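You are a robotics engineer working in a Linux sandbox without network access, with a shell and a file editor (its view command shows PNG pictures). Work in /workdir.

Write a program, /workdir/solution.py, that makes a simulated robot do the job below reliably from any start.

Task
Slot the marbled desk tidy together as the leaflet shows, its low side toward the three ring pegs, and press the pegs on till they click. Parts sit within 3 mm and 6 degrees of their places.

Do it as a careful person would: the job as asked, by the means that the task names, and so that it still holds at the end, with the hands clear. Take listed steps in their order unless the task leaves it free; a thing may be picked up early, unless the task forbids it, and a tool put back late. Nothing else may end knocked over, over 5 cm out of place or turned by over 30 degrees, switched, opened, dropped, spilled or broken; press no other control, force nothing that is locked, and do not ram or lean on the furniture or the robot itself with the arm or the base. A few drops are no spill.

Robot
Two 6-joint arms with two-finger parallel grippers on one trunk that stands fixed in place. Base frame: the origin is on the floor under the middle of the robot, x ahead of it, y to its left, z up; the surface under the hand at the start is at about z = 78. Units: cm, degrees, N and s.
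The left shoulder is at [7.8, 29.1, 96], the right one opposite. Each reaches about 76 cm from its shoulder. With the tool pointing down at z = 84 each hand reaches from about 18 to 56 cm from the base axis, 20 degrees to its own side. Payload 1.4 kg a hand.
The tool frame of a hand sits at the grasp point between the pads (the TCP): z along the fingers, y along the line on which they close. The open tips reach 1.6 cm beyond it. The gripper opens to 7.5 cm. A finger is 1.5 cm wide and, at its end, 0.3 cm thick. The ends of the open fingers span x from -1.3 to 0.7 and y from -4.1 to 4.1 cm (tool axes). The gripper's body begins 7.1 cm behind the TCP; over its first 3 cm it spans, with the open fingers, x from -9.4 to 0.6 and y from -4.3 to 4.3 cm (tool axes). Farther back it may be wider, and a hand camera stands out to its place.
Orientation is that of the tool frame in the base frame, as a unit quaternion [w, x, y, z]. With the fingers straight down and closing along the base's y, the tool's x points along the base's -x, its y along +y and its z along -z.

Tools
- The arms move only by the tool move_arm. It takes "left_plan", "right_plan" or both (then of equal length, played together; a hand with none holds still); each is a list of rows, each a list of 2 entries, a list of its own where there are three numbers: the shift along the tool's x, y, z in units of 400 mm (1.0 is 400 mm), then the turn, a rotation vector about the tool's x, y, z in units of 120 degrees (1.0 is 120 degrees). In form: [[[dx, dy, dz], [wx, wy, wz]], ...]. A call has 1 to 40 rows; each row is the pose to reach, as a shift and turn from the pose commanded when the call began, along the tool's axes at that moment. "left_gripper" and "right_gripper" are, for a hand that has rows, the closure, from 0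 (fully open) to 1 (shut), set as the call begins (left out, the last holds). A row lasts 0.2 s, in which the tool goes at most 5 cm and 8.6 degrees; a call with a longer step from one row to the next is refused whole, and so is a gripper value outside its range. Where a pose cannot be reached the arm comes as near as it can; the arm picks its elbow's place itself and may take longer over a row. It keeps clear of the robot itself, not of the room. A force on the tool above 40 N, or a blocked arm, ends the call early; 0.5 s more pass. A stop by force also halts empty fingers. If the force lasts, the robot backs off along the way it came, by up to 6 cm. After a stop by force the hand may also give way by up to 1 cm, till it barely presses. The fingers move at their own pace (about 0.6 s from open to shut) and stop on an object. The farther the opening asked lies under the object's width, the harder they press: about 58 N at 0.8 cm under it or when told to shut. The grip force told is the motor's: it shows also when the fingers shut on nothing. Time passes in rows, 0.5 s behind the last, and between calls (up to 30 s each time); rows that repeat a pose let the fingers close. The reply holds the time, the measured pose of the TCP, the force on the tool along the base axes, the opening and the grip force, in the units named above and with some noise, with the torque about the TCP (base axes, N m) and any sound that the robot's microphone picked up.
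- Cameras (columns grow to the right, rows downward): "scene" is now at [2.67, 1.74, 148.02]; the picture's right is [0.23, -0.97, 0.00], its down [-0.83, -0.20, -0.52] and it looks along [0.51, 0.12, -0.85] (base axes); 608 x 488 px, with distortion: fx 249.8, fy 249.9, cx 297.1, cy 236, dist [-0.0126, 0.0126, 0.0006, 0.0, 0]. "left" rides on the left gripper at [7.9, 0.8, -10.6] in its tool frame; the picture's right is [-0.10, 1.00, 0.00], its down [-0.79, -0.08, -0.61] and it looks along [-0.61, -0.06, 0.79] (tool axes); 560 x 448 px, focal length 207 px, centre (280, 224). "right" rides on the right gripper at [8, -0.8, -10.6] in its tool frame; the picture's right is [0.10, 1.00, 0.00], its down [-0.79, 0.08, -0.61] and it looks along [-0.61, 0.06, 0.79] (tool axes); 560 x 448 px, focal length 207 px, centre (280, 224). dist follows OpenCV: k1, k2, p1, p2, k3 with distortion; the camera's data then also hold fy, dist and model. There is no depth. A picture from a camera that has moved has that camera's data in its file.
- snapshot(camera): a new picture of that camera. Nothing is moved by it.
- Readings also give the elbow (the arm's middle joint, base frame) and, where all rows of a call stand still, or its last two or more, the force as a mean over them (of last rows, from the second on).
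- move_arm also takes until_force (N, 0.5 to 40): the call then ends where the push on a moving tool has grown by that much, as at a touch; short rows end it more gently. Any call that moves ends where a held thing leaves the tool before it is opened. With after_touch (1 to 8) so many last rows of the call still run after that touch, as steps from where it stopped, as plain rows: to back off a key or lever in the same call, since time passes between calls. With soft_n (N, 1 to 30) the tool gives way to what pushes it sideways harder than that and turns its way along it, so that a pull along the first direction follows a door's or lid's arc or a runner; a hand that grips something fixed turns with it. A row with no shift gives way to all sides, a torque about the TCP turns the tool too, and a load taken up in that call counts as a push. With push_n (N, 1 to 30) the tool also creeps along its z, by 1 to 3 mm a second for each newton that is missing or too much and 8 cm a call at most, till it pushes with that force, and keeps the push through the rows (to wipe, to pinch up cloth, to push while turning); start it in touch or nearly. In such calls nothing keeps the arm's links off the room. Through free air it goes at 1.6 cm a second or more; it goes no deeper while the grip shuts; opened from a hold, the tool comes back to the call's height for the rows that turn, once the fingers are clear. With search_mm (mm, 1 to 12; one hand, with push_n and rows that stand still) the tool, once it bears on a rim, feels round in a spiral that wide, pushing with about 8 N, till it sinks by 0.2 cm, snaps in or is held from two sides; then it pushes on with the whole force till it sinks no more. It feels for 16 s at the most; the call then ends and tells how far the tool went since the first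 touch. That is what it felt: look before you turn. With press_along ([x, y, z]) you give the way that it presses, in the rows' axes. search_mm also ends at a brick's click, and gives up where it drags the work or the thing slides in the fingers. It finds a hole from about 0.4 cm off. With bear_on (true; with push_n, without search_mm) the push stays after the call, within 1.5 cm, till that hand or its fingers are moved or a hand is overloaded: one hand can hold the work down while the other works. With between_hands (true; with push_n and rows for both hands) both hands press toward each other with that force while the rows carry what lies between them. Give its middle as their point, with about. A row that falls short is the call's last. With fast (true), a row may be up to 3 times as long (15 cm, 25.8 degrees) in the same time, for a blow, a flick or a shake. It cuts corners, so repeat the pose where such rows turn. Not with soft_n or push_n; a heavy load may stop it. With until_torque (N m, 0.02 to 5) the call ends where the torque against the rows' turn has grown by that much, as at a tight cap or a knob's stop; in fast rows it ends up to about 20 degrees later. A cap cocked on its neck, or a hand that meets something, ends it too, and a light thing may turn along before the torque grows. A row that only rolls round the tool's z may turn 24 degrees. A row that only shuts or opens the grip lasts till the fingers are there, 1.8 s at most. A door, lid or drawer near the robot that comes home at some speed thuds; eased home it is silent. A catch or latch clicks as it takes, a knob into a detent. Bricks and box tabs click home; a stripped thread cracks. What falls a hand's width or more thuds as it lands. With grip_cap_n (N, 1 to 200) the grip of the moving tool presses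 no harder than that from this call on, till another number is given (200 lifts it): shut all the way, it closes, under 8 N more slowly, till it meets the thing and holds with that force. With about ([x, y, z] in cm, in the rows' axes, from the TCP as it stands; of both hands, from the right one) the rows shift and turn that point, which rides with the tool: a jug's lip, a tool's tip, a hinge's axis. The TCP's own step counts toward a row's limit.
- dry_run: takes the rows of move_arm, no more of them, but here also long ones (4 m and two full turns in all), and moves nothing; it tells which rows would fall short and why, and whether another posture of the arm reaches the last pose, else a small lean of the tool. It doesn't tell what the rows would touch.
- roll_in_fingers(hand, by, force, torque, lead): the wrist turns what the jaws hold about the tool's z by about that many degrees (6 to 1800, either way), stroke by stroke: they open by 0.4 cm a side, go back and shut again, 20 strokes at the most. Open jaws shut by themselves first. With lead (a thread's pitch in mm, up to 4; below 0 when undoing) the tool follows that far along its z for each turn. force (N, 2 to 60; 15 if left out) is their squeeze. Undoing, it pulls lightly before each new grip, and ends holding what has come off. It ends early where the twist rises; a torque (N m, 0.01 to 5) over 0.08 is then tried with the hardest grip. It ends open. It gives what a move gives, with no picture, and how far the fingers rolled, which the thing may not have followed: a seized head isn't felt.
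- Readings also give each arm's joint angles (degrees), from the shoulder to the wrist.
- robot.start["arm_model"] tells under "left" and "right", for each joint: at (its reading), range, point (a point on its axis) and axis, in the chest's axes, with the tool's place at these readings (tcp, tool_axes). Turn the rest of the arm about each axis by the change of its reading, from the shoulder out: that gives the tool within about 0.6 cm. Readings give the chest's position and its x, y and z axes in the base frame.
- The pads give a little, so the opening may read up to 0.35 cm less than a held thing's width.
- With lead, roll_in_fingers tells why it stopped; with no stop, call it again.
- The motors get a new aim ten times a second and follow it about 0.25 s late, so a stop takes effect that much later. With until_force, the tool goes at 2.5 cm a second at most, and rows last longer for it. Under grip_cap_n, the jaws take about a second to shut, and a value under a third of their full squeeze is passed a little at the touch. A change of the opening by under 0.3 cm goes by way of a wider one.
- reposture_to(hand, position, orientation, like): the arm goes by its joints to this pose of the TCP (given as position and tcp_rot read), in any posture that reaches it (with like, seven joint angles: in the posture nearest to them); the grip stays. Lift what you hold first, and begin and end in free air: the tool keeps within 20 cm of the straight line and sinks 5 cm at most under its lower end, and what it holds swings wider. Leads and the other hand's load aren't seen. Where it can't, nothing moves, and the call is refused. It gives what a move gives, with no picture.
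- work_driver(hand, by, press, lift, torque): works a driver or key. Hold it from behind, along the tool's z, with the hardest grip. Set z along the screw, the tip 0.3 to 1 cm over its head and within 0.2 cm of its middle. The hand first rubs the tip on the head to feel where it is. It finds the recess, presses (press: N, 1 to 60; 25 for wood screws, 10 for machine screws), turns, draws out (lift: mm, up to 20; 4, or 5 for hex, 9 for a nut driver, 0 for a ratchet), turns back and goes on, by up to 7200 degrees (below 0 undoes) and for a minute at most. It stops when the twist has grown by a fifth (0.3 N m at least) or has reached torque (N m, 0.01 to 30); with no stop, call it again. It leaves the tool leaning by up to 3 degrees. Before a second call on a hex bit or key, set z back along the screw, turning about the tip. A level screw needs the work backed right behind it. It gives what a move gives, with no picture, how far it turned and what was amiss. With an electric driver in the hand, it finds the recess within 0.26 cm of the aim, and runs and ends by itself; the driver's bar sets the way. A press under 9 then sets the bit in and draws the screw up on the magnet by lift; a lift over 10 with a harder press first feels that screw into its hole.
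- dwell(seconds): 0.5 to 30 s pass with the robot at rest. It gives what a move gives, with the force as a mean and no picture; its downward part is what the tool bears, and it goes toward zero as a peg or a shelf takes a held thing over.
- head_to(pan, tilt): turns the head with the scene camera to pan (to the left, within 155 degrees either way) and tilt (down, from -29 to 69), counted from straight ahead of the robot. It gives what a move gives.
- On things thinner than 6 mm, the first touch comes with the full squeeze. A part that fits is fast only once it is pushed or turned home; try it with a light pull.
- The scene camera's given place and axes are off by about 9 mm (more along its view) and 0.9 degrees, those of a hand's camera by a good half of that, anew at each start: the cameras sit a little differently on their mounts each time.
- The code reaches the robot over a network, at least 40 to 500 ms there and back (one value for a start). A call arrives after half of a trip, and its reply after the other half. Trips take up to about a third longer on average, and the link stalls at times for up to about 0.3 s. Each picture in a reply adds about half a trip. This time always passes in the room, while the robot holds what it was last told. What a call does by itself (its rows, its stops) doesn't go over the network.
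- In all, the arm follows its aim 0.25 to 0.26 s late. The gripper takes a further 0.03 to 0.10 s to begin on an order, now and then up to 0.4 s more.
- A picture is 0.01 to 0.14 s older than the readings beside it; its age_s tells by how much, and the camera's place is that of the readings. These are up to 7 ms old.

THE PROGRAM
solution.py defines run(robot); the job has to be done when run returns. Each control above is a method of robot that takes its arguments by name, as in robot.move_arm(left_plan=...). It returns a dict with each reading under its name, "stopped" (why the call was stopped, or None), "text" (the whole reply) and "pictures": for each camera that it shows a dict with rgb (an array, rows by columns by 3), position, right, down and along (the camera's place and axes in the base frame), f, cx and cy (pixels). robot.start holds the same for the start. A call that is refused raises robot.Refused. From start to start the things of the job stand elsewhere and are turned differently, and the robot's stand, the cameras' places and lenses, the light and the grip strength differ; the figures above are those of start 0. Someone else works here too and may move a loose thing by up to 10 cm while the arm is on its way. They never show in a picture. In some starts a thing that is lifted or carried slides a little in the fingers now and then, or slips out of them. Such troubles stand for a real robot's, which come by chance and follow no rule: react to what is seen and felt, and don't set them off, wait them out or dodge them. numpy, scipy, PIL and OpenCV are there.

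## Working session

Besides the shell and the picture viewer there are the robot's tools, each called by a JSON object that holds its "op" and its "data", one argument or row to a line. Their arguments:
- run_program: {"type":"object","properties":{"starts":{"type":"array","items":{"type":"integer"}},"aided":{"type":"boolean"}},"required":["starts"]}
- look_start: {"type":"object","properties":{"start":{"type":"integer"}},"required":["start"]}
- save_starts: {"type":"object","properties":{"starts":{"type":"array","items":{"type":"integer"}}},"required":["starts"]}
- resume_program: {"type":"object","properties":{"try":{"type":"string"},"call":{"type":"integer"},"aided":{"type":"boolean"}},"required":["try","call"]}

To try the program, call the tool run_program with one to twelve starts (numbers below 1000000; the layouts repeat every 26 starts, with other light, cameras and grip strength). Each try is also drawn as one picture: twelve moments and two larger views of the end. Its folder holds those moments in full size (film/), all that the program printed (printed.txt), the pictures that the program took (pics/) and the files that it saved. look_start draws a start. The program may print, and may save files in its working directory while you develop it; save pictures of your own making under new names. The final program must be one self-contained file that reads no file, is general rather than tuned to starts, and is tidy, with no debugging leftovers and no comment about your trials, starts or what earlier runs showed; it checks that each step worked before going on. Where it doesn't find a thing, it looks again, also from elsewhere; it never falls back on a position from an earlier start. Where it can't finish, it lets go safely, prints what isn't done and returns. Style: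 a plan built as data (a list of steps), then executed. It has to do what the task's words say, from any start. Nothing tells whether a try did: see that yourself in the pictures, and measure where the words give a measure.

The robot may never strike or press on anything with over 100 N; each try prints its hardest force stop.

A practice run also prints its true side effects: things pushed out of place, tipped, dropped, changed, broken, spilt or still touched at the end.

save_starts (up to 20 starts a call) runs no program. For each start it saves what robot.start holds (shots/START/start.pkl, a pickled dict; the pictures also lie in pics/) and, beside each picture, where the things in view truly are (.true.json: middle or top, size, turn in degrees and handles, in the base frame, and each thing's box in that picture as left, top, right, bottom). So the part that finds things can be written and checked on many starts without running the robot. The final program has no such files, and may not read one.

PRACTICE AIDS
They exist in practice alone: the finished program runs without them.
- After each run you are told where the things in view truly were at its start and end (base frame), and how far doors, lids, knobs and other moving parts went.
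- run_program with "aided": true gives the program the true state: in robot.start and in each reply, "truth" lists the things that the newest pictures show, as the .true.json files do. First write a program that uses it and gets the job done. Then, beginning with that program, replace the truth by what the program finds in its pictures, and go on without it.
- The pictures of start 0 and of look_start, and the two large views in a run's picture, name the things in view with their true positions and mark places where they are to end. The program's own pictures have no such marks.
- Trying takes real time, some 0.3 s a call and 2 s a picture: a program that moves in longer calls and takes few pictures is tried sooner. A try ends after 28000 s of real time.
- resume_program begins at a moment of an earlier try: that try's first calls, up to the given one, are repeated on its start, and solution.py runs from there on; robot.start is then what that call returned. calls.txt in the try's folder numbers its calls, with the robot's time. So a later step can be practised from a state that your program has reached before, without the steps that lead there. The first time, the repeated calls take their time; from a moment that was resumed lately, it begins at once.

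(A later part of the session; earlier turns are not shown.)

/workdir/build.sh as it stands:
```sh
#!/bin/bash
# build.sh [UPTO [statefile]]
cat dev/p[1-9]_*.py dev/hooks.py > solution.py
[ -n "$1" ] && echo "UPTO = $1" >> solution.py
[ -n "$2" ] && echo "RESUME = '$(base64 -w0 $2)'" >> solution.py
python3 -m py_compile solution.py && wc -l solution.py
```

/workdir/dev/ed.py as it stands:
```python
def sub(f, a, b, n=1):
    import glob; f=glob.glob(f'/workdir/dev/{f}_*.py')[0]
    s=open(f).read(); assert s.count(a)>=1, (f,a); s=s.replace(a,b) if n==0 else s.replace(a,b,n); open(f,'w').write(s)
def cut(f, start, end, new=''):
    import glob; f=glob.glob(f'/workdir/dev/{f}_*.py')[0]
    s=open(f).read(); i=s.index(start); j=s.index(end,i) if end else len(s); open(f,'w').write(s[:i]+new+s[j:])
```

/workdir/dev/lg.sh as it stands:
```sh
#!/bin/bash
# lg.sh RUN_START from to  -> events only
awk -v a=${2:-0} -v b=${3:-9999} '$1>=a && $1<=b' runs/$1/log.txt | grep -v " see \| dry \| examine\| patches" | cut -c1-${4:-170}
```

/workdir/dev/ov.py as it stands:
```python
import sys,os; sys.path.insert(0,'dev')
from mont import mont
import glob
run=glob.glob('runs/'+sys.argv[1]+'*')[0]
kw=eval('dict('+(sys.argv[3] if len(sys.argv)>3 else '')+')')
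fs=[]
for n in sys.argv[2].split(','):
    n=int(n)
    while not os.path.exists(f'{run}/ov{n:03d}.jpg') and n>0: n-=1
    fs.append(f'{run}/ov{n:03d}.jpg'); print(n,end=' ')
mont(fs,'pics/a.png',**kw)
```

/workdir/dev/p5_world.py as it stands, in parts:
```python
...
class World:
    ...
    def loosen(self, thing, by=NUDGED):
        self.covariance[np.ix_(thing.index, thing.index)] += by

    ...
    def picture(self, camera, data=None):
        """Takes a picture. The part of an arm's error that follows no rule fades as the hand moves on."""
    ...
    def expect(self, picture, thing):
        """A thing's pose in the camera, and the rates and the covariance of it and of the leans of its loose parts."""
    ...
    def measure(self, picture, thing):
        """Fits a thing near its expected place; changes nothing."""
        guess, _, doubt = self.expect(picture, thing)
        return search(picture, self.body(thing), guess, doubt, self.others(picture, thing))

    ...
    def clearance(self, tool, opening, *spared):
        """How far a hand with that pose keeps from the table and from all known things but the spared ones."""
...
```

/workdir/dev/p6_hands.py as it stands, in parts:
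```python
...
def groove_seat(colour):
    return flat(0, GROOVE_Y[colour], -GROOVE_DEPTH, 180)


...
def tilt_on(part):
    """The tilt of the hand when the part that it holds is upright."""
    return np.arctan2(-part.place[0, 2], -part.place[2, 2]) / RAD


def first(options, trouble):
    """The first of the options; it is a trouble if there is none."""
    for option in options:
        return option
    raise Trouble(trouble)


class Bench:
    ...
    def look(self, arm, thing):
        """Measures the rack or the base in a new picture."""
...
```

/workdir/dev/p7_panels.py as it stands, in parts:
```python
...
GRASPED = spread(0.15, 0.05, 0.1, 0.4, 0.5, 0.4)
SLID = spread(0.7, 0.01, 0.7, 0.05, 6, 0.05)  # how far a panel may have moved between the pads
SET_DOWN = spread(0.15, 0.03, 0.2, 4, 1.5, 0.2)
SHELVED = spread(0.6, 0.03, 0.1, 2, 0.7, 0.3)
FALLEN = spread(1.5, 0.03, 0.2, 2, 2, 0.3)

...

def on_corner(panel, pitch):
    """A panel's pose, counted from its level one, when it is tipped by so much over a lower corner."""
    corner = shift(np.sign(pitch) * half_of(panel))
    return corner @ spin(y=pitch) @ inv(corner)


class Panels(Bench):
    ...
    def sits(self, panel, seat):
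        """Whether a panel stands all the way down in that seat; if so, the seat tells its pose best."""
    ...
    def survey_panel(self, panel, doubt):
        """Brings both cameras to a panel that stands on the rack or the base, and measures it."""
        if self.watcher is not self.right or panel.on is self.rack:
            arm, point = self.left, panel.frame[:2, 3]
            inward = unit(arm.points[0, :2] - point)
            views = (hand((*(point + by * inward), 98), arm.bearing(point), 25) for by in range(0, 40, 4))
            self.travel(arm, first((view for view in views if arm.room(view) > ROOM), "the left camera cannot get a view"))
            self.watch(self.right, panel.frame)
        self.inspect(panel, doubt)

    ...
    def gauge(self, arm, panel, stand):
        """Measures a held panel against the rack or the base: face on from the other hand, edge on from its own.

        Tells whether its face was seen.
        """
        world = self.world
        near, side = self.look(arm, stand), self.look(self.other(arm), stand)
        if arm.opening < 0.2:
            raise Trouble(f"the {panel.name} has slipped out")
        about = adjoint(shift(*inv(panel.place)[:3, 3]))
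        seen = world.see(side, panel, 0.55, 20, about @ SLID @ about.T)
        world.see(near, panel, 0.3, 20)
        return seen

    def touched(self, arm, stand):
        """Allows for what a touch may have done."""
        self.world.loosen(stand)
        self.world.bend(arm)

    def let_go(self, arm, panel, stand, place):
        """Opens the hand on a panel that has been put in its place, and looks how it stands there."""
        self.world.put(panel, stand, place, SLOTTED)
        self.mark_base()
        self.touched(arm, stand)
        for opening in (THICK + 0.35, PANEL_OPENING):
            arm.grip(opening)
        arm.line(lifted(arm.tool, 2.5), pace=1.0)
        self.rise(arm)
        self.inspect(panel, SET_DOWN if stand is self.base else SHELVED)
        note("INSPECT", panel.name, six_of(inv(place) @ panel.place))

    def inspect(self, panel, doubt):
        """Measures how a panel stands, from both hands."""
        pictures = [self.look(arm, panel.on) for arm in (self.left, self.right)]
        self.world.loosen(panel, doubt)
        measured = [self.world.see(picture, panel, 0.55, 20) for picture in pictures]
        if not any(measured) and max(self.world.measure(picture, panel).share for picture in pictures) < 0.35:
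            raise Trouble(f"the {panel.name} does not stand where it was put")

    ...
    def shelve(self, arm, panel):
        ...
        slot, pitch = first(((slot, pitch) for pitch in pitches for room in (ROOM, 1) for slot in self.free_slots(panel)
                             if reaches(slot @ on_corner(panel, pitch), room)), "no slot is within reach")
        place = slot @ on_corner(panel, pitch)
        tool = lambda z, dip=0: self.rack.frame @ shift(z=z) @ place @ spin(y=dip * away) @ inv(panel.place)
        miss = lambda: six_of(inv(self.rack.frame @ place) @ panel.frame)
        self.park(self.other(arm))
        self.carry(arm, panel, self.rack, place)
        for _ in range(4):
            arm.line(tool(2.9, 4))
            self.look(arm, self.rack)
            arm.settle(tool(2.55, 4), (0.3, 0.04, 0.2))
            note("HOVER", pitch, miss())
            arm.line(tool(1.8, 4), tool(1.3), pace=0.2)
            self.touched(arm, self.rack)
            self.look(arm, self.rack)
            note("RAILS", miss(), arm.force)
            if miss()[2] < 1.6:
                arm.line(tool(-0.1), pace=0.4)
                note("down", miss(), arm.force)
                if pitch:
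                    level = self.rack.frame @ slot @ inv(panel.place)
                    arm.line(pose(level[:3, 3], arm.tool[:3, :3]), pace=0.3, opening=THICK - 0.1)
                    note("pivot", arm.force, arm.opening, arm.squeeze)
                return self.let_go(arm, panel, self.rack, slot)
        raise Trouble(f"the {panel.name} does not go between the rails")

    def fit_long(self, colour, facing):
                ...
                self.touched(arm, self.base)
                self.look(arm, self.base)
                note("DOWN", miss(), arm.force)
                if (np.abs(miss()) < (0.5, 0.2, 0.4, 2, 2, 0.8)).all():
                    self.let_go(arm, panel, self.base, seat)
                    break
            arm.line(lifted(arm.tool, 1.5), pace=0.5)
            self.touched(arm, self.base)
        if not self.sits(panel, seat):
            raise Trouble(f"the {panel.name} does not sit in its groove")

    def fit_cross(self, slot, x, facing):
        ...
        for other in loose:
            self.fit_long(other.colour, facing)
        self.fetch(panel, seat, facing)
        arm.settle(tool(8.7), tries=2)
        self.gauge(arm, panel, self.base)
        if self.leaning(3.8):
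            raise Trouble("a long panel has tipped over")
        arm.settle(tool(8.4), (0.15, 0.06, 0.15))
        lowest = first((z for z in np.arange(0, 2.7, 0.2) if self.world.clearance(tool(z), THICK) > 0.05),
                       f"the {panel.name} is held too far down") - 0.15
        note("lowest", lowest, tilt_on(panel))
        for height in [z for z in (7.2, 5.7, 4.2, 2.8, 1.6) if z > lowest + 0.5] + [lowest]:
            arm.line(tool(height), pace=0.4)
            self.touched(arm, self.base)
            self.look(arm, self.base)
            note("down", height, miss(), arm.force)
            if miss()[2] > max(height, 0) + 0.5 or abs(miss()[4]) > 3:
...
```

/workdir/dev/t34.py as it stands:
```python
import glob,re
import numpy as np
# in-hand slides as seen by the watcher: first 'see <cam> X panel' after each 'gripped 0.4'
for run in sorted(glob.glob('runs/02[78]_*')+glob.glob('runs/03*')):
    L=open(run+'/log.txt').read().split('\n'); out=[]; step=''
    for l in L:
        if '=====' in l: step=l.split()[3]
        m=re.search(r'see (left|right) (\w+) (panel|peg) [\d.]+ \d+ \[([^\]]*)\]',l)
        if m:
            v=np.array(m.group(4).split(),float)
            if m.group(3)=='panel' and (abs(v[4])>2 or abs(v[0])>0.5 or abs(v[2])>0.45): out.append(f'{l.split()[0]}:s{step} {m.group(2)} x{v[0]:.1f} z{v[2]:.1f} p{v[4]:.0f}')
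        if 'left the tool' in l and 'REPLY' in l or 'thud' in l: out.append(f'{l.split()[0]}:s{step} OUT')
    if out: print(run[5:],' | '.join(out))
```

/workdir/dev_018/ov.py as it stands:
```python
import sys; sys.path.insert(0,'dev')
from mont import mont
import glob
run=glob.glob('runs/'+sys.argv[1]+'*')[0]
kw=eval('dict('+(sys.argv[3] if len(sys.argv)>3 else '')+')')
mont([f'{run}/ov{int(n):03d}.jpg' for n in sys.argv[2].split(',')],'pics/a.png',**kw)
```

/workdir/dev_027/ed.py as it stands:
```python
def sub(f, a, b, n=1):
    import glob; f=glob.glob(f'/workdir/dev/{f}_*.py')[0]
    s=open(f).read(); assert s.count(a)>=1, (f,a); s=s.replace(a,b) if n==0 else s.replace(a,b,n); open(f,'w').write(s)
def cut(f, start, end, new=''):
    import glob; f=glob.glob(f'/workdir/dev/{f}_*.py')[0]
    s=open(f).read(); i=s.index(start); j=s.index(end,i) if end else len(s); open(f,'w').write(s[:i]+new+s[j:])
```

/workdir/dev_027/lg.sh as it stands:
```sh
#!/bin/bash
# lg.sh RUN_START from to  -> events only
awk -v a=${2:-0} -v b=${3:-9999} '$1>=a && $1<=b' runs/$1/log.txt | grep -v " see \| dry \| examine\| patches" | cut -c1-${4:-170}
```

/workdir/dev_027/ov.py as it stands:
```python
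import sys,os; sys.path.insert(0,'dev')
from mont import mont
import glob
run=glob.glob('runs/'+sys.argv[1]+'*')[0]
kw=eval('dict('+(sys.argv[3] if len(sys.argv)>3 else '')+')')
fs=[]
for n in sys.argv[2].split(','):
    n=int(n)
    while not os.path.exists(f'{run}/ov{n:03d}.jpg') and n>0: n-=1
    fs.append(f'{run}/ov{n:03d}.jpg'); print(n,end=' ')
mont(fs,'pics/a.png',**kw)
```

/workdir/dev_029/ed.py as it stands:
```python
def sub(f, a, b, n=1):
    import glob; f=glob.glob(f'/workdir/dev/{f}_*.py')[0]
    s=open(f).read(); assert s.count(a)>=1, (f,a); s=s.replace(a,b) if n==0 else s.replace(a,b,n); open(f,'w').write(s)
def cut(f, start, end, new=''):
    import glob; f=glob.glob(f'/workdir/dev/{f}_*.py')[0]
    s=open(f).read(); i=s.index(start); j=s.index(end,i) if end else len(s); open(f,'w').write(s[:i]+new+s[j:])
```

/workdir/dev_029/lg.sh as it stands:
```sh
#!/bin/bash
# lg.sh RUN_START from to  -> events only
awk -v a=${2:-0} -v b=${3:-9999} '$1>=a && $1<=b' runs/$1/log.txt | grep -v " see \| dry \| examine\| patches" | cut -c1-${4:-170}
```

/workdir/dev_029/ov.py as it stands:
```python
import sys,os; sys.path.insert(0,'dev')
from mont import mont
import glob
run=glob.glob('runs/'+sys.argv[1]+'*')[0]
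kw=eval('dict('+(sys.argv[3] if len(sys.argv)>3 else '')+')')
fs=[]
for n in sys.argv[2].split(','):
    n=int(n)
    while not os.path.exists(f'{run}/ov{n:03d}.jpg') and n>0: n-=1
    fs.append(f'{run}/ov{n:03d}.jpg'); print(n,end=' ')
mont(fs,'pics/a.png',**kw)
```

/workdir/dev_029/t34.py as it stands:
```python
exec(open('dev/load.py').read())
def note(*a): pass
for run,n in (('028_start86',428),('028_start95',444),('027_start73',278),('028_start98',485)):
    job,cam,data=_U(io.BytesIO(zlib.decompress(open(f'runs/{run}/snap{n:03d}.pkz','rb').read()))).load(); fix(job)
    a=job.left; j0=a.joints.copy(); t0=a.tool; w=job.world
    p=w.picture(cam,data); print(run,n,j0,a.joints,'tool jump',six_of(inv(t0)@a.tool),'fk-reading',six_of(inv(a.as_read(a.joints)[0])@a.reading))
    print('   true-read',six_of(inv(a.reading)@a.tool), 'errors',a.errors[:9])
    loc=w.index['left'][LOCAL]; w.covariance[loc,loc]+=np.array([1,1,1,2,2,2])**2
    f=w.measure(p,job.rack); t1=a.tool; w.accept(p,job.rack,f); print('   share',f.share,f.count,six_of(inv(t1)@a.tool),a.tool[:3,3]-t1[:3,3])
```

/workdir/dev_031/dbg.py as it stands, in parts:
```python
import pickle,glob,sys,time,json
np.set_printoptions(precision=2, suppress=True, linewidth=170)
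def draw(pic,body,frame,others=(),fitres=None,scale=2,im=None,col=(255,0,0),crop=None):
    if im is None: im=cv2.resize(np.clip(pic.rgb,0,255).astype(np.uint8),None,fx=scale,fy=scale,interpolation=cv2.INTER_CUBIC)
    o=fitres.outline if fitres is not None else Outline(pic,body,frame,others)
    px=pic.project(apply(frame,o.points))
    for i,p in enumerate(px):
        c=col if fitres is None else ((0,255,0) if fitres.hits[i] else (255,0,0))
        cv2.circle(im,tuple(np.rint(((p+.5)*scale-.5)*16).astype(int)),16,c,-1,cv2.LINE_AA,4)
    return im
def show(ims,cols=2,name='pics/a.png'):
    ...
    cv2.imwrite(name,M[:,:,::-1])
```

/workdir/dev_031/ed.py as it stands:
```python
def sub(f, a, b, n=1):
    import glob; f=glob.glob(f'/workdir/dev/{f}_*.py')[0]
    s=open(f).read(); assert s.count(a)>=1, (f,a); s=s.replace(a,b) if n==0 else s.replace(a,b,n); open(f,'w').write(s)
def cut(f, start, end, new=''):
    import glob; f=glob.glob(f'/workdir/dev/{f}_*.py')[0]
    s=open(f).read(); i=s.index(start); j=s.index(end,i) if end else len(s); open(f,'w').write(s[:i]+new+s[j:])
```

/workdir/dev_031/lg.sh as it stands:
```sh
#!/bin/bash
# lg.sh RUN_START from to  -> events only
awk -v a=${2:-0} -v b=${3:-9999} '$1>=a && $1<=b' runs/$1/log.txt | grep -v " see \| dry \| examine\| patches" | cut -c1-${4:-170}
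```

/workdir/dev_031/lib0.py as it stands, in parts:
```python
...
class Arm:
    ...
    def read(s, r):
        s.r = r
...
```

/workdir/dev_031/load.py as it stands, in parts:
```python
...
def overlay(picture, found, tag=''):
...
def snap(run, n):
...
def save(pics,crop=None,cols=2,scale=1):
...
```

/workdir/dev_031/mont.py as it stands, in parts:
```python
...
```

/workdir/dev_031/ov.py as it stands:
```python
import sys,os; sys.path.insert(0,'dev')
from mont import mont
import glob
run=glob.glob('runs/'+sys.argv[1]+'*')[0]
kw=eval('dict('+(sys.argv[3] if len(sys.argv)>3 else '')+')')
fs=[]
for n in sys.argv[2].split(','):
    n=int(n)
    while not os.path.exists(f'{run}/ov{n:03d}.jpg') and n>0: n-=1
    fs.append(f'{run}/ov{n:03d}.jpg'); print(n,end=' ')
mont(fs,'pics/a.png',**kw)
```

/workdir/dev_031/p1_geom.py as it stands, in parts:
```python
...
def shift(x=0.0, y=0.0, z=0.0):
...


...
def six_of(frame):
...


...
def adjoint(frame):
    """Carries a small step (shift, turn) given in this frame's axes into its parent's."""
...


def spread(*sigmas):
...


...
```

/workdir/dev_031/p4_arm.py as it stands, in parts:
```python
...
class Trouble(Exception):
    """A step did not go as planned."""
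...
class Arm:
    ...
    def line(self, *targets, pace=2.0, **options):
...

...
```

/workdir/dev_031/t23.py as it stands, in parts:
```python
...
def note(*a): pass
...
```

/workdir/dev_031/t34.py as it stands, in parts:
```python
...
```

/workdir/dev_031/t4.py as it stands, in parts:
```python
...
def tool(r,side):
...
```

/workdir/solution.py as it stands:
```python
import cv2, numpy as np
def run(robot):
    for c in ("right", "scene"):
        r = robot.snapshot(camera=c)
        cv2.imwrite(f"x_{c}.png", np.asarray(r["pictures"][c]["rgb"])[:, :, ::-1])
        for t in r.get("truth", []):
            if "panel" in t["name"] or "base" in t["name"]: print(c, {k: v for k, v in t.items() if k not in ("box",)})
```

{"op": "resume_program", "data": {
  "try": "034_start158",
  "call": 338
}}

```text
start 158: the program ran to its end; ended at 532 s after 2 calls; force stops 0; side effects: dt cross0 is still touched; picture: runs/035_start158/film.png
truly, at the start (base frame, cm): tidy base middle [47.4, 19.5, 79.1], turned 25.0 degrees; long panel middle [49.7, -13.0, 81.7], turned -2.0 degrees; long panel middle [49.4, -21.8, 82.5], turned -2.0 degrees; long panel middle [49.9, -4.2, 83.2], turned -2.0 degrees; cross panel middle [50.0, 0.2, 83.1], turned -2.0 degrees; cross panel middle [49.8, -8.6, 83.1], turned -2.0 degrees; cross panel middle [49.5, -17.4, 83.1], turned 178.0 degrees; cross panel middle [49.3, -26.2, 83.1], turned -2.0 degrees; ring peg middle [36.7, -10.3, 79.1], turned 159.0 degrees; ring peg middle [34.9, -27.9, 79.1], turned -51.0 degrees; ring peg middle [57.4, -29.8, 80.0], turned -73.0 degrees; panel board middle [49.6, -15.6, 79.4], turned -92.0 degrees
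truly, at the end (base frame, cm): tidy base middle [49.3, 17.5, 79.1], turned -134.0 degrees; long panel middle [47.1, 19.7, 81.8], turned 45.0 degrees; long panel middle [50.1, 16.8, 82.5], turned 45.0 degrees; long panel middle [53.0, 13.9, 83.3], turned 46.0 degrees; cross panel middle [51.9, 18.1, 86.0], turned -45.0 degrees; cross panel middle [49.8, -8.6, 83.1], turned -2.0 degrees; cross panel middle [48.5, 15.2, 83.8], turned -45.0 degrees; cross panel middle [49.3, -26.2, 83.1], turned -2.0 degrees; ring peg middle [36.7, -10.3, 79.1], turned 159.0 degrees; ring peg middle [34.9, -27.9, 79.1], turned -51.0 degrees; bottle top middle [65.2, 34.9, 79.1], turned -67.0 degrees; bottle top middle [68.8, 34.9, 79.1], turned -21.0 degrees; bottle top middle [65.2, 38.7, 79.1], turned -90.0 degrees; rose charm middle [71.5, 6.5, 78.5], turned -90.0 degrees; steel cap dish middle [68.8, 36.8, 78.9], turned -90.0 degrees; bottle top middle [68.8, 38.7, 79.1], turned -44.0 degrees
```

```bash
cd /workdir; cp /tmp/sol_034.py solution.py; python3 - <<'E'
from PIL import Image
a=Image.open('runs/035_start158/x_right.png'); b=Image.open('runs/034_start158/ov328.jpg').resize(a.size)
box=(170,60,420,290)
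M=Image.new('RGB',(1500,690)); M.paste(b.crop(box).resize((750,690),Image.BICUBIC),(0,0)); M.paste(a.crop(box).resize((750,690),Image.BICUBIC),(750,0)); M.save('pics/a.png')
E
```

```text
(no output)
```

View /workdir/pics/a.png

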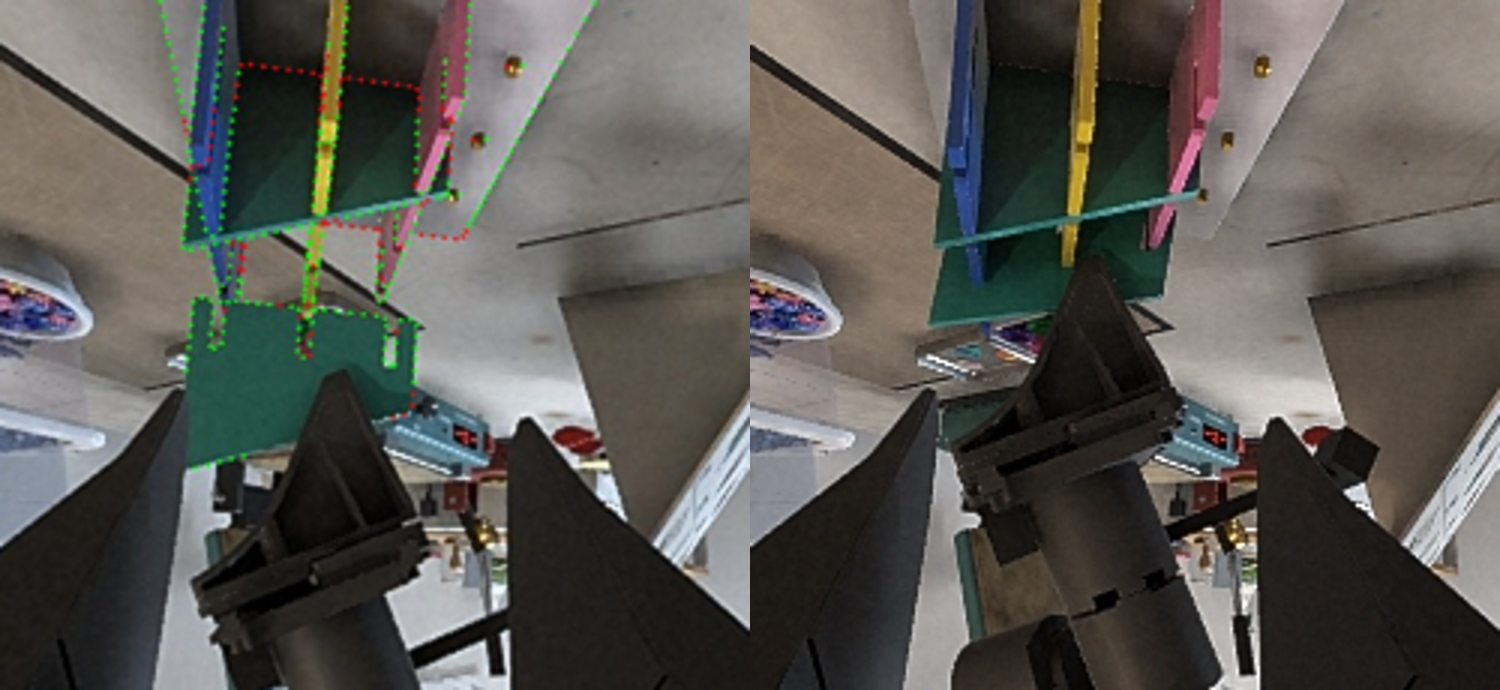

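```bash
cd /workdir; awk '$1>=186 && $1<=245' runs/034_start143/log.txt | grep -v "base 0\|rack 0" | cut -c1-120; python3 dev/t34.py | grep "^03[14]" | cut -c1-200; ls runs/035_start158/pics
```

```text
191  296 gripped 0.39 56.2 [ 1.5 -5.4  0.4]
198  310 see right teal panel 0.86 64 [ 0.04  0.02  0.08 -0.01  0.06 -0.07]
198  310 see left teal panel 0.82 55 [-0.03 -0.02  0.01 -0.05  0.02 -0.17]
201  315 see right teal panel 0.86 62 [-0.06 -0.02 -0.02 -0.01  0.06 -0.03]
201  315 see left teal panel 0.82 54 [ 0.01  0.   -0.    0.    0.07 -0.02]
203  318 lowest 1.0500000000000003 34.86420493499201
205  320 down 7.2 [ 0.03 -0.04  7.05 -0.18 -0.16  0.1 ] [ 4.1 -1.8  0.6]
207  323 down 5.7 [0.   0.02 5.82 0.18 0.07 0.12] [0.7 0.2 2.3]
209  326 down 4.2 [-0.02  0.03  4.2   0.2   0.19  0.02] [-1.7 -0.6  2. ]
211  329 down 2.8 [-0.41 -0.01  3.05 -0.07  0.94  0.21] [0.1 0.2 3.6]
213  332 down 1.6 [-0.87  0.01  3.05 -0.25  2.3  -0.05] [-6.4 -2.8 25.8]
213  332 TROUBLE the teal panel sticks on its way down
217  338 see left blue panel 0.85 140 [-0.03  0.04  0.   -0.15  0.22  0.2 ]
217  338 see right blue panel 0.54 48 [-0.1   0.03 -0.1   0.16 -0.06 -0.05]
222  353 see right teal panel 0.86 64 [ 0.43  0.08 -0.65 -0.02 -2.76 -0.02]
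222  353 see left teal panel 0.85 62 [-0.02 -0.01  0.08 -0.06 -0.15  0.01]
225  356 HOVER 0 [ 0.06 -0.01  2.49  0.07 -4.26 -0.07]
227  359 RAILS [-0.03 -0.08  1.12  0.16 -0.09  0.25] [ 4.  -4.8  0. ]
228  361 down [-0.07 -0.07  0.09 -0.01  0.    0.05] [ 0.4 -0.5  1.5]
234  366 see left teal panel 0.93 41 [-0.17 -0.03  0.01 -0.01  0.04 -0.07]
234  366 see right teal panel 0.33 11 [-0.06 -0.08 -0.1  -0.01 -0.01 -0.01]
234  366 INSPECT teal panel [-0.19 -0.02  0.   -0.01  0.03 -0.07]
031_start135 189:s4 teal x-1.1 z-1.3 p13 | 192:s4 OUT
031_start137 303:s6 teal x-1.4 z-0.6 p15
031_start138 104:s2 yellow x0.2 z-0.5 p-2 | 363:s7 teal x-1.4 z-1.0 p16
031_start141 95:s3 pink x0.1 z-0.4 p-2 | 235:s6 teal x-0.4 z-0.3 p4
031_start143 109:s2 yellow x0.1 z-0.5 p-2 | 141:s3 pink x0.2 z-0.5 p-3 | 194:s4 OUT
031_start147 181:s4 pink x-0.1 z-0.5 p-0
382_left.json
382_left.png
383_right.json
383_right.png
384_scene.json
384_scene.pngTraceback (most recent call last):
  File "/workdir/dev/t34.py", line 5, in <module>
    L=open(run+'/log.txt').read().split('\n'); out=[]; step=''
      ~~~~^^^^^^^^^^^^^^^^
FileNotFoundError: [Errno 2] No such file or directory: 'runs/032_start138/log.txt'
```

```bash
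cd /workdir; cat > dev/t36.py <<'E'
exec(open('dev/load.py').read())
from PIL import Image
job,pic=snap('034_start158',338); w=job.world
w.see(pic,w.base)
d=json.load(open('runs/035_start158/pics/383_right.json')); d=d.get('camera',d) if isinstance(d.get('camera'),dict) else d
print(d.keys())
d['rgb']=np.array(Image.open('runs/035_start158/pics/383_right.png').convert('RGB'))
p=w.picture('right',d); w.see(p,w.base)
panel=w.panels[0]
firm=w.measure(p,panel); about=adjoint(shift(*inv(panel.place)[:3,3]))
w.loosen(panel,about@SLID@about.T); loose=w.measure(p,panel)
g=w.expect(p,panel)[0]
for f in (firm,loose): print(f.share,f.count,f.score,six_of(inv(g)@f.frame))
overlay(p,loose); save([p],crop=(340,120,840,580),scale=1.6)
E
python3 dev/t36.py
```

```text
    see left base 0.61 327 [-0.04 -0.21 -0.03 -0.05  0.06 -0.01]
dict_keys(['position', 'right', 'down', 'along', 'f', 'cx', 'cy', 'age_s'])
    see right base 0.69 215 [ 0.1   0.03  0.08  0.52  0.04 -0.28]
0.3225806451612903 10 1.0405827263267429 [ 0.   -0.07  0.05  0.    0.01  0.  ]
0.8620689655172413 25 18.579072532699165 [-0.49 -0.05 -0.65  0.01  6.23 -0.  ]
```

```bash
cd /workdir; cat > /tmp/e3.py <<'E'
exec(open('dev/ed.py').read())
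sub('p7','''FALLEN = spread''','''LET_DOWN = spread(0.25, 0.03, 1.0, 2, 2.5, 0.2)
FALLEN = spread''')
sub('p7','''def on_corner(panel, pitch):''','''def slide_of(panel):
    """How far a held panel may have moved between the pads, in its own axes."""
    about = adjoint(shift(*inv(panel.place)[:3, 3]))
    return about @ spread(0.7, 0.01, 0.7, 0.05, 6, 0.05) @ about.T


def on_corner(panel, pitch):''')
sub('p7','''SLID = spread(0.7, 0.01, 0.7, 0.05, 6, 0.05)  # how far a panel may have moved between the pads
''','')
sub('p7','''        about = adjoint(shift(*inv(panel.place)[:3, 3]))
        seen = world.see(side, panel, 0.55, 20, about @ SLID @ about.T)
        world.see(near, panel, 0.3, 20)
        return seen
''','''        seen = world.see(side, panel, 0.55, 20, slide_of(panel))
        world.see(near, panel, 0.3, 20)
        return seen

    def has_slid(self, arm, panel, stand):
        """Like gauge, for a panel that is partly hidden: takes a new measure only if that fits clearly better."""
        self.look(arm, stand)
        side = self.look(self.other(arm), stand)
        share = self.world.measure(side, panel).share
        note("firm", "%.2f" % share)
        return share < 0.75 and self.world.see(side, panel, max(share + 0.2, 0.6), 12, slide_of(panel))
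''')
sub('p7','''    def let_go(self, arm, panel, stand, place):''','''    def let_go(self, arm, panel, stand, place, doubt=SET_DOWN):''')
sub('p7','''        self.inspect(panel, SET_DOWN if stand is self.base else SHELVED)''','''        self.inspect(panel, doubt)''')
sub('p7','''return self.let_go(arm, panel, self.rack, slot)''','''return self.let_go(arm, panel, self.rack, slot, SHELVED)''')
sub('p7','''            arm.line(tool(2.9, 4))
            self.look(arm, self.rack)
''','''            arm.line(tool(2.9, 4))
            self.has_slid(arm, panel, self.rack)
''')
cut('p7','''        lowest = first((z for z in np.arange(0, 2.7, 0.2)''','''        if not self.sits(panel, seat):
            raise Trouble(f"the {panel.name} does not sit in its slots")''','''        for height in (7.2, 5.7, 4.2, 3.0):
            for _ in range(3):
                arm.line(tool(height), pace=0.4)
                self.touched(arm, self.base)
                slid = self.has_slid(arm, panel, self.base)
                note("down", height, miss(), arm.force, *["SLID"] * slid)
                if not slid and (height > 3 or abs(miss()[0]) < 0.2):
                    break
            if miss()[2] > height + 0.5 or abs(miss()[4]) > 3:
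                raise Trouble(f"the {panel.name} sticks on its way down")
        lowest = next((z for z in np.arange(0, 2.1, 0.2) if self.world.clearance(tool(z), THICK) > 0.05), 2.1) - 0.15
        note("lowest", lowest, tilt_on(panel))
        for height in [1.6] * (lowest < 1.1) + [lowest]:      # one that jams now is let go: pulling would lift the others
            with suppress(Trouble):
                arm.line(tool(height), pace=0.4)
            self.touched(arm, self.base)
            self.look(arm, self.base)
            note("down", height, miss(), arm.force)
            if miss()[2] > height + 0.5 or abs(miss()[0]) > 0.35:
                break
        for other in loose:
            self.world.put(other, self.base, groove_seat(other.colour), SEATED)
        self.let_go(arm, panel, self.base, seat, SET_DOWN if miss()[2] < 0.5 else LET_DOWN)
''')
sub('p7','''        return share < 0.75 and self.world.see(''','''        return bool(share < 0.75) and self.world.see(''')
E
python3 /tmp/e3.py; grep -n "SLID\b" dev/p*.py; ls runs/034_start158/state*; ./build.sh 6 runs/034_start158/state05_291.pkl
```

```text
dev/p7_panels.py:436:                note("down", height, miss(), arm.force, *["SLID"] * slid)
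runs/034_start158/state00_0.pkl
runs/034_start158/state01_3.pkl
runs/034_start158/state02_74.pkl
runs/034_start158/state03_135.pkl
runs/034_start158/state04_172.pkl
runs/034_start158/state05_291.pkl
2118 solution.py
```

{"op": "resume_program", "data": {
  "try": "034_start158",
  "call": 291
}}

```text
start 158: the program ran to its end; ended at 533 s after 55 calls; force stops 0; side effects: dt cross0 is still touched; picture: runs/036_start158/film.png
truly, at the start (base frame, cm): tidy base middle [47.4, 19.5, 79.1], turned 25.0 degrees; long panel middle [49.7, -13.0, 81.7], turned -2.0 degrees; long panel middle [49.4, -21.8, 82.5], turned -2.0 degrees; long panel middle [49.9, -4.2, 83.2], turned -2.0 degrees; cross panel middle [50.0, 0.2, 83.1], turned -2.0 degrees; cross panel middle [49.8, -8.6, 83.1], turned -2.0 degrees; cross panel middle [49.5, -17.4, 83.1], turned 178.0 degrees; cross panel middle [49.3, -26.2, 83.1], turned -2.0 degrees; ring peg middle [36.7, -10.3, 79.1], turned 159.0 degrees; ring peg middle [34.9, -27.9, 79.1], turned -51.0 degrees; ring peg middle [57.4, -29.8, 80.0], turned -73.0 degrees; panel board middle [49.6, -15.6, 79.4], turned -92.0 degrees
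truly, at the end (base frame, cm): tidy base middle [49.6, 17.4, 79.1], turned -135.0 degrees; long panel middle [47.5, 19.5, 81.7], turned 45.0 degrees; long panel middle [50.5, 16.6, 82.5], turned 45.0 degrees; long panel middle [53.4, 13.6, 83.2], turned 45.0 degrees; cross panel middle [52.0, 18.1, 86.6], turned -45.0 degrees; cross panel middle [49.8, -8.6, 83.1], turned -2.0 degrees; cross panel middle [48.9, 15.0, 83.8], turned -46.0 degrees; cross panel middle [49.3, -26.2, 83.1], turned -2.0 degrees; ring peg middle [36.7, -10.3, 79.1], turned 159.0 degrees; ring peg middle [34.9, -27.9, 79.1], turned -51.0 degrees; bottle top middle [65.2, 34.9, 79.1], turned -67.0 degrees; bottle top middle [68.8, 34.9, 79.1], turned -21.0 degrees; bottle top middle [65.2, 38.7, 79.1], turned -90.0 degrees; rose charm middle [71.5, 6.5, 78.5], turned -90.0 degrees; steel cap dish middle [68.8, 36.8, 78.9], turned -90.0 degrees; bottle top middle [72.4, 34.9, 79.1], turned 25.0 degrees
 line 2106, in run
    if not carry_out(job, action, *details):
           ~~~~~~~~~^^^^^^^^^^^^^^^^^^^^^^^
  File "solution.py", line 2039, in carry_out
    if attempt(job, action, *details):
       ~~~~~~~^^^^^^^^^^^^^^^^^^^^^^^
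  File "solution.py", line 2029, in attempt
    action(job, *details)
    ~~~~~~^^^^^^^^^^^^^^^
  File "solution.py", line 1637, in fit_cross
    for height in [1.6] * (lowest < 1.1) + [lowest]:      # one that jams now is let go: pulling would lift the others
                  ~~~~~~^~~~~~~~~~~~~~~~
TypeError: can't multiply sequence by non-int of type 'numpy.bool'
```

```bash
cd /workdir; awk '$1>=325' runs/036_start158/log.txt | grep -v "base 0" | cut -c1-120
```

```text
327  516 see right teal panel 0.91 64 [ 0.01 -0.05 -0.03  0.    0.    0.  ]
327  516 see left teal panel 0.95 39 [ 0.01  0.    0.02  0.04  0.07 -0.05]
331  519 firm 0.67
331  519 see right teal panel 0.87 62 [-0.23 -0.04 -0.17 -0.    3.16 -0.01]
331  519 down 7.2 [-0.19 -0.03  7.08 -0.09  3.33 -0.27] [-6.5  1.  -0.5] SLID
334  522 firm 0.71
334  522 see right teal panel 0.90 62 [-0.2  -0.03 -0.14 -0.    2.88  0.01]
334  522 down 7.2 [-0.01  0.02  6.93  0.04  0.04 -0.28] [ 5.8 -1.1 -0.5]
337  524 firm 0.66
337  524 see right teal panel 0.89 56 [-0.22  0.08 -0.21  0.03  3.15  0.  ]
337  524 down 5.7 [-0.16  0.05  5.78  0.22  2.96 -0.34] [ 0.4 -0.7  2.4] SLID
340  527 firm 0.95
340  527 down 5.7 [-0.01 -0.09  5.51 -0.2   0.06  0.45] [ 7.1 -1.   0.8]
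343  530 firm 0.98
343  530 down 4.2 [-0.01  0.03  4.43 -0.16  0.11  0.05] [-0.9 -1.   0.6]
346  532 firm 0.85
346  532 down 3.0 [-0.   -0.01  2.85 -0.22 -0.16 -0.02] [ 5.1  0.1 -0.7]
346  532 lowest -0.15 30.71382502899913
346  532 Traceback (most recent call last):
  File "solution.py", line 2106, in run
    if not carry_out(job, action, *details):
           ~~~~~~~~~^^^^^^^^^^^^^^^^^^^^^^^
  File "solution.py", line 2039, in carry_out
    if attempt(job, action, *details):
       ~~~~~~~^^^^^^^^^^^^^^^^^^^^^^^
  File "solution.py", line 2029, in attempt
    action(job, *details)
    ~~~~~~^^^^^^^^^^^^^^^
  File "solution.py", line 1637, in fit_cross
    for height in [1.6] * (lowest < 1.1) + [lowest]:      # one that jams now is let go: pulling would lift the others
                  ~~~~~~^~~~~~~~~~~~~~~~
TypeError: can't multiply sequence by non-int of type 'numpy.bool'
346  532 real time 1174.3920600414276 cpu 11.11491023
```

```bash
cd /workdir; python3 - <<'E'
exec(open('dev/ed.py').read())
sub('p7','for height in [1.6] * (lowest < 1.1) + [lowest]:      # one','for height in (1.6, lowest) if lowest < 1.1 else (lowest,):      # one')
sub('p7','return bool(share < 0.75) and self.world.see(side, panel, max(share + 0.2, 0.6), 12, slide_of(panel))','return share < 0.8 and self.world.see(side, panel, max(share + 0.15, 0.6), 12, slide_of(panel))')
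sub('p7','*["SLID"] * slid)','"SLID" if slid else "")')
E
./build.sh 8 runs/034_start158/state05_291.pkl
```

```text
2118 solution.py
```

{"op": "resume_program", "data": {
  "try": "034_start158",
  "call": 291
}}

```text
start 158: the program ran to its end; ended at 709 s after 181 calls; force stops 0; side effects: none; picture: runs/037_start158/film.png
truly, at the start (base frame, cm): tidy base middle [47.4, 19.5, 79.1], turned 25.0 degrees; long panel middle [49.7, -13.0, 81.7], turned -2.0 degrees; long panel middle [49.4, -21.8, 82.5], turned -2.0 degrees; long panel middle [49.9, -4.2, 83.2], turned -2.0 degrees; cross panel middle [50.0, 0.2, 83.1], turned -2.0 degrees; cross panel middle [49.8, -8.6, 83.1], turned -2.0 degrees; cross panel middle [49.5, -17.4, 83.1], turned 178.0 degrees; cross panel middle [49.3, -26.2, 83.1], turned -2.0 degrees; ring peg middle [36.7, -10.3, 79.1], turned 159.0 degrees; ring peg middle [34.9, -27.9, 79.1], turned -51.0 degrees; ring peg middle [57.4, -29.8, 80.0], turned -73.0 degrees; panel board middle [49.6, -15.6, 79.4], turned -92.0 degrees
truly, at the end (base frame, cm): tidy base middle [49.5, 17.3, 79.1], turned -135.0 degrees; long panel middle [47.4, 19.5, 81.7], turned 45.0 degrees; long panel middle [50.5, 16.4, 82.5], turned 45.0 degrees; long panel middle [53.4, 13.5, 83.2], turned 45.0 degrees; cross panel middle [52.0, 18.0, 83.8], turned -45.0 degrees; cross panel middle [45.7, 11.8, 83.8], turned -45.0 degrees; cross panel middle [48.8, 14.9, 83.8], turned -45.0 degrees; cross panel middle [55.1, 21.1, 83.8], turned -45.0 degrees; ring peg middle [36.7, -10.3, 79.1], turned 159.0 degrees; ring peg middle [34.9, -27.9, 79.1], turned -51.0 degrees; ring peg middle [57.4, -29.8, 80.0], turned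 -73.0 degrees; bottle top middle [65.2, 34.9, 79.1], turned -67.0 degrees; bottle top middle [65.2, 38.7, 79.1], turned -90.0 degrees; bottle top middle [68.8, 34.9, 79.1], turned -21.0 degrees; steel cap dish middle [68.8, 36.8, 78.9], turned -90.0 degrees; bottle top middle [68.8, 38.7, 79.1], turned -44.0 degrees
done 472
```

```bash
cd /workdir; awk '$1>=325' runs/037_start158/log.txt | grep -E "firm|down|INSPECT|TROUBLE|lowest|=====|right teal" | cut -c1-110
```

```text
326  516 see right teal panel 0.94 63 [-0.02 -0.02 -0.13 -0.   -0.63  0.01]
331  520 firm 0.90
331  520 down 7.2 [ 0.03 -0.01  7.15 -0.11  0.15 -0.18] [-0.8 -0.9  1.2] 
334  523 firm 0.90
334  523 down 5.7 [-0.1  -0.09  5.58 -0.3   0.21 -0.27] [ 2.9 -0.4  0.7] 
337  526 firm 0.95
337  526 down 4.2 [ 0.04  0.04  4.23 -0.14 -0.08 -0.09] [0.7 0.1 2. ] 
340  528 firm 0.81
340  528 down 3.0 [ 0.03  0.03  3.14 -0.06 -0.24 -0.05] [-0.6  0.1  0.7] 
340  528 lowest 0.25 24.449059858894493
342  531 down 1.6 [-0.02  0.05  1.59  0.34 -0.01 -0.03] [-0.1 -0.3  1.4]
344  534 down 0.25 [-0.04  0.06  0.23  0.22  0.3   0.02] [-0.1 -0.4  0.8]
350  540 see right teal panel 0.87 20 [ 0.07  0.34 -0.38  0.03 -0.17  0.01]
350  540 INSPECT teal panel [ 0.13 -0.01 -0.06 -0.18 -0.18 -0.06]
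350  540 ===== 6 fit_cross [2, 6.6, -25]
368  570 see right teal panel 0.66 42 [-0.19 -0.    0.19 -0.   -0.53  0.01]
372  574 see right teal panel 0.74 51 [-0.03 -0.01  0.01 -0.01 -0.1   0.01]
376  578 firm 0.79
376  578 see right teal panel 0.81 54 [-0.03 -0.06  0.    0.02 -0.41  0.  ]
376  578 down 7.2 [ 0.11  0.04  7.18 -0.02  0.08  0.15] [-0.4  0.5  0.8] 
379  581 firm 0.86
379  581 down 5.7 [-0.05 -0.    5.73  0.23  0.03 -0.18] [ 1.3 -0.7  0.7] 
382  584 firm 0.95
382  584 down 4.2 [ 0.07  0.    4.27  0.06 -0.22 -0.15] [-1.3  1.   2. ] 
385  587 firm 0.81
385  587 down 3.0 [-0.02 -0.03  3.   -0.02 -0.31 -0.19] [-0.1  0.1  3. ] 
385  587 lowest -0.15 34.6917248753528
387  590 down 1.6 [-0.03  0.02  1.55 -0.1   0.09  0.27] [-1.   0.1  2. ]
389  593 down -0.15 [-0.01  0.05  0.1  -0.02 -0.14  0.45] [0.5 1.7 6.5]
395  599 see right teal panel 0.76 44 [ 0.01 -0.05  0.04  0.   -0.57  0.02]
395  599 INSPECT teal panel [ 0.05 -0.01  0.01 -0.17 -0.01  0.06]
395  599 ===== 7 fit_cross [6, -6.6, -25]
414  632 see right teal panel 0.66 31 [0.04 0.01 0.01 0.1  0.12 0.05]
417  635 firm 0.70
421  641 down [ 0.08 -0.02  0.16 -0.32 -0.14  0.  ] [ 1.9  1.6 -0.2]
427  646 see right teal panel 0.76 64 [-0.1   0.14  0.11  0.41 -0.08  0.37]
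427  646 INSPECT teal panel [-0.15  0.05  0.03  0.96  0.11  0.38]
445  680 see right teal panel 0.58 34 [ 0.03  0.04  0.11 -0.01 -0.94  0.  ]
449  684 see right teal panel 0.86 59 [-0.02 -0.04  0.03  0.01  0.41 -0.01]
453  687 firm 0.91
453  687 down 7.2 [ 0.17  0.09  7.36  0.17 -0.05 -0.13] [ 0.  -0.4  0.7] 
456  690 firm 0.91
456  690 down 5.7 [ 0.16 -0.02  5.63 -0.14 -0.14 -0.24] [ 6.4 -0.4  1.3] 
459  693 firm 0.91
459  693 down 4.2 [ 0.02 -0.05  4.24 -0.1  -0.06 -0.14] [ 0.3 -0.6  1.4] 
462  696 firm 0.89
462  696 down 3.0 [-0.09 -0.07  2.84 -0.27  0.26 -0.05] [ 4.6 -0.1  0.7] 
462  696 lowest -0.15 24.708095539959835
464  699 down 1.6 [-0.04  0.03  1.74  0.06 -0.12  0.29] [ 0.2 -0.4  2. ]
466  701 down -0.15 [-0.02  0.02  0.11  0.11  0.07 -0.05] [-3.9  0.6  5.4]
472  708 see right teal panel 0.76 22 [-0.03  0.06 -0.01 -0.02 -0.3   0.  ]
472  708 INSPECT teal panel [ 0.04 -0.    0.05 -0.04  0.01 -0.08]
```

```bash
cd /workdir; n=$(grep TROUBLE runs/034_start155/log.txt | awk '{print $1}'); dev/lg.sh 034_start155 $((n-25)) $((n+25)) 150; echo; n=$(grep TROUBLE runs/034_start157/log.txt | awk '{print $1}'); dev/lg.sh 034_start157 $((n-35)) $((n+35)) 150; grep -B6 -A3 silent runs/034_start162/log.txt | cut -c1-130
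```

```text
293  450 down 1.6 [ 0.01  0.01  1.57 -0.2   0.15 -0.33] [-3.1 -0.6  0.4]
295  452 down 0.05000000000000002 [-0.02  0.05  0.05  0.03 -0.56 -0.07] [-0.6  1.   4.1]
301  459 INSPECT teal panel [ 0.03  0.02  0.02  0.28  0.51 -0.1 ]
301  459 ===== 8 fit_peg [0, -25]
311  482 choose right orange peg [('0.71', 12)] [ 43.91 -16.6   79.8 ] 29.999999999999996
315  488 hole True 0.71630263
317  493 TROUBLE the orange peg is out of reach
333  517 choose right orange peg [('0.90', 27)] [35.1  -9.65 78.  ] 0.0

 14   22 gripped 3.56 54.0 [-0.4  0.8  2.1]
 16   28 turned 3.56 54.2 [3.6 0.7 0.5]
 27   42 gripped 0.43 55.0 [ 2.3 -3.2  0.9]
 39   63 HOVER [-0.5   0.02  0.7  -0.06  4.11 -0.02]
 41   64 CORNER [-0.47 -0.03  0.05  0.    3.98 -0.04] [-0.5  0.5  0.2]
 43   69 DOWN [-0.01  0.04 -0.05 -0.38  0.56  0.45] [-0.5  3.6 11.3]
 48   75 RECONSIDER left blue panel [50.29 60.65  0.  ] [ 0.   0.   0.  -8.3 -0.  -0. ]
 49   75 INSPECT blue panel [-0.05 -0.09  0.22 -8.46  1.49  0.42]
 49   75 TROUBLE the blue panel does not sit in its groove
 66  105 INSPECT blue panel [-0.01 -0.01 -0.03  0.13  0.05 -0.03]
 66  105 ===== 2 fit_long ['yellow', -135]
 74  124 gripped 0.43 54.5 [ 3.3 -4.7  0.1]
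606  825 touch [ 0.14  0.01  0.06  0.45 -1.6  -0.67] [-4.4  1.2  6.1]
607  828 pressed 10 [-2.7  1.9 14.5]
608  830 pressed 18 [-4.9  4.  19.8]
609  832 pressed 26 [-7.   4.6 26.5]
610  832 see left base 0.76 226 [ 0.13 -0.03 -0.35 -0.21 -0.19 -0.11]
610  832 see left purple peg 0.95 20 [-0.02  0.    0.   -0.    0.69  0.  ]
610  832 silent [ 0.15  0.01 -0.09]
613  836 SURPRISE [-0.26  0.05  0.33  0.05  0.19  0.09]
613  836 see left base 0.77 248 [-0.26  0.05  0.33  0.02  0.25  0.15]
613  836 ===== 10 fit_peg [2, -25]
```

```bash
cd /workdir; awk '$1>=301 && $1<=335' runs/034_start155/log.txt | grep -v " dry " | cut -c1-200; python3 dev/ov.py 034_start155 304,308,311,315 'cols=2,scale=0.7'
```

```text
301  459 see right base 0.77 355 [ 0.2   0.12  0.14 -0.04  0.07 -0.15]
301  459 see left teal panel 1.00 73 [ 0.03  0.02  0.02  0.28  0.52 -0.11]
301  459 see right teal panel 0.71 17 [-0.   -0.02  0.05  0.   -0.38  0.01]
301  459 INSPECT teal panel [ 0.03  0.02  0.02  0.28  0.51 -0.1 ]
301  459 ===== 8 fit_peg [0, -25]
304  471 see scene rack 0.98 88 [ 0.12  0.11 -0.15  0.15  0.16  0.12]
304  471 patches orange [(np.float64(-0.79), array([ 39.15, -22.03])), (np.float64(-0.37), array([34.97, -9.45])), (np.float64(0.16), array([ 60.9, -32.6]))]
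304  471 patches purple [(np.float64(-0.83), array([ 34.37, -16.52])), (np.float64(1.82), array([46.07, 28.42])), (np.float64(2.2), array([44.22, 26.05])), (np.float64(2.57), array([46.79, 29.92]))]
307  475 see right rack 0.71 91 [ 0.1  -0.15 -0.31 -0.31  0.49 -0.14]
307  475 patches orange [(np.float64(-0.8), array([ 47.9 , -16.41])), (np.float64(-0.56), array([34.88, -9.53])), (np.float64(-0.48), array([ 51.24, -10.17])), (np.float64(-0.27), array([48.12, -6.98]
307  475 examine [0.11 0.18 0.28 0.   0.12 0.   0.07 0.27 0.25 0.05 0.22 0.08 0.21]
311  482 see right rack 0.82 136 [-0.04  0.13 -0.07 -0.11  0.14 -0.14]
311  482 patches orange [(np.float64(-0.75), array([ 38.78, -22.21])), (np.float64(-0.62), array([34.82, -9.57])), (np.float64(-0.32), array([ 49.83, -16.05])), (np.float64(-0.3), array([ 64.48, -19.4
311  482 examine [0.28 0.46 0.63 0.11 0.12 0.   0.07 0.43 0.41 0.14 0.22 0.17 0.26]
311  482 choose right orange peg [('0.71', 12)] [ 43.91 -16.6   79.8 ] 29.999999999999996
315  488 see right rack 0.75 112 [-0.16  0.02  0.01 -0.09 -0.07  0.11]
315  488 see right orange peg 0.37 7 [ 0.    0.09  0.02 -0.2  -0.   -0.  ]
315  488 hole True 0.71630263
317  493 TROUBLE the orange peg is out of reach
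318  493 see scene rack 0.97 88 [ 0.07  0.   -0.1   0.02  0.06  0.04]
318  493 patches orange [(np.float64(-0.8), array([ 39.15, -22.03])), (np.float64(-0.39), array([35.01, -9.46])), (np.float64(0.16), array([ 60.94, -32.46]))]
318  493 patches purple [(np.float64(-0.82), array([ 34.39, -16.53])), (np.float64(1.83), array([46.11, 28.33])), (np.float64(1.96), array([44.5 , 25.97])), (np.float64(2.1), array([47.21, 29.87])), (
321  497 see right rack 0.80 102 [ 0.07 -0.07 -0.03 -0.1   0.12 -0.15]
321  497 patches orange [(np.float64(-0.58), array([34.9 , -9.59])), (np.float64(0.04), array([ 51.58, -10.22])), (np.float64(0.16), array([52.61, -5.49])), (np.float64(0.24), array([ 49.9 , -16.44]))
321  497 examine [0.1  0.25 0.12 0.   0.   0.   0.04 0.   0.05 0.   0.   0.   0.06]
325  504 see right rack 0.87 136 [ 0.02  0.1  -0.09 -0.09  0.09 -0.08]
325  504 patches orange [(np.float64(-0.74), array([ 38.83, -22.24])), (np.float64(-0.65), array([34.86, -9.61])), (np.float64(-0.49), array([ 63.06, -27.32])), (np.float64(0.02), array([ 61.11, -23.7
325  504 examine [0.3  0.25 0.44 0.44 0.25 0.   0.09 0.   0.33 0.36 0.33 0.   0.14]
329  510 see right rack 0.63 77 [ 0.07 -0.06  0.05 -0.01 -0.09 -0.11]
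329  510 patches orange [(np.float64(-0.82), array([35.01, -9.61])), (np.float64(-0.73), array([40.31, -9.  ])), (np.float64(-0.72), array([38.17, -0.35])), (np.float64(-0.3), array([ 43.34, -15.87]))
329  510 examine [0.5  0.44 0.42 0.22 0.21 0.21 0.33 0.46 0.44 0.26 0.23 0.19 0.3 ]
333  517 see right rack 0.74 103 [-0.07  0.05 -0.03  0.13 -0.1  -0.2 ]
333  517 patches orange [(np.float64(-0.86), array([35.1 , -9.65])), (np.float64(-0.6), array([ 50.61, -16.21])), (np.float64(-0.09), array([ 45.71, -16.22])), (np.float64(-0.06), array([ 38.76, -18.5
333  517 examine [0.95 0.65 0.8  0.66 0.57 0.45 0.58 0.71 0.79 0.73 0.63 0.34 0.51]
333  517 choose right orange peg [('0.90', 27)] [35.1  -9.65 78.  ] 0.0
304 307 311 315 
```

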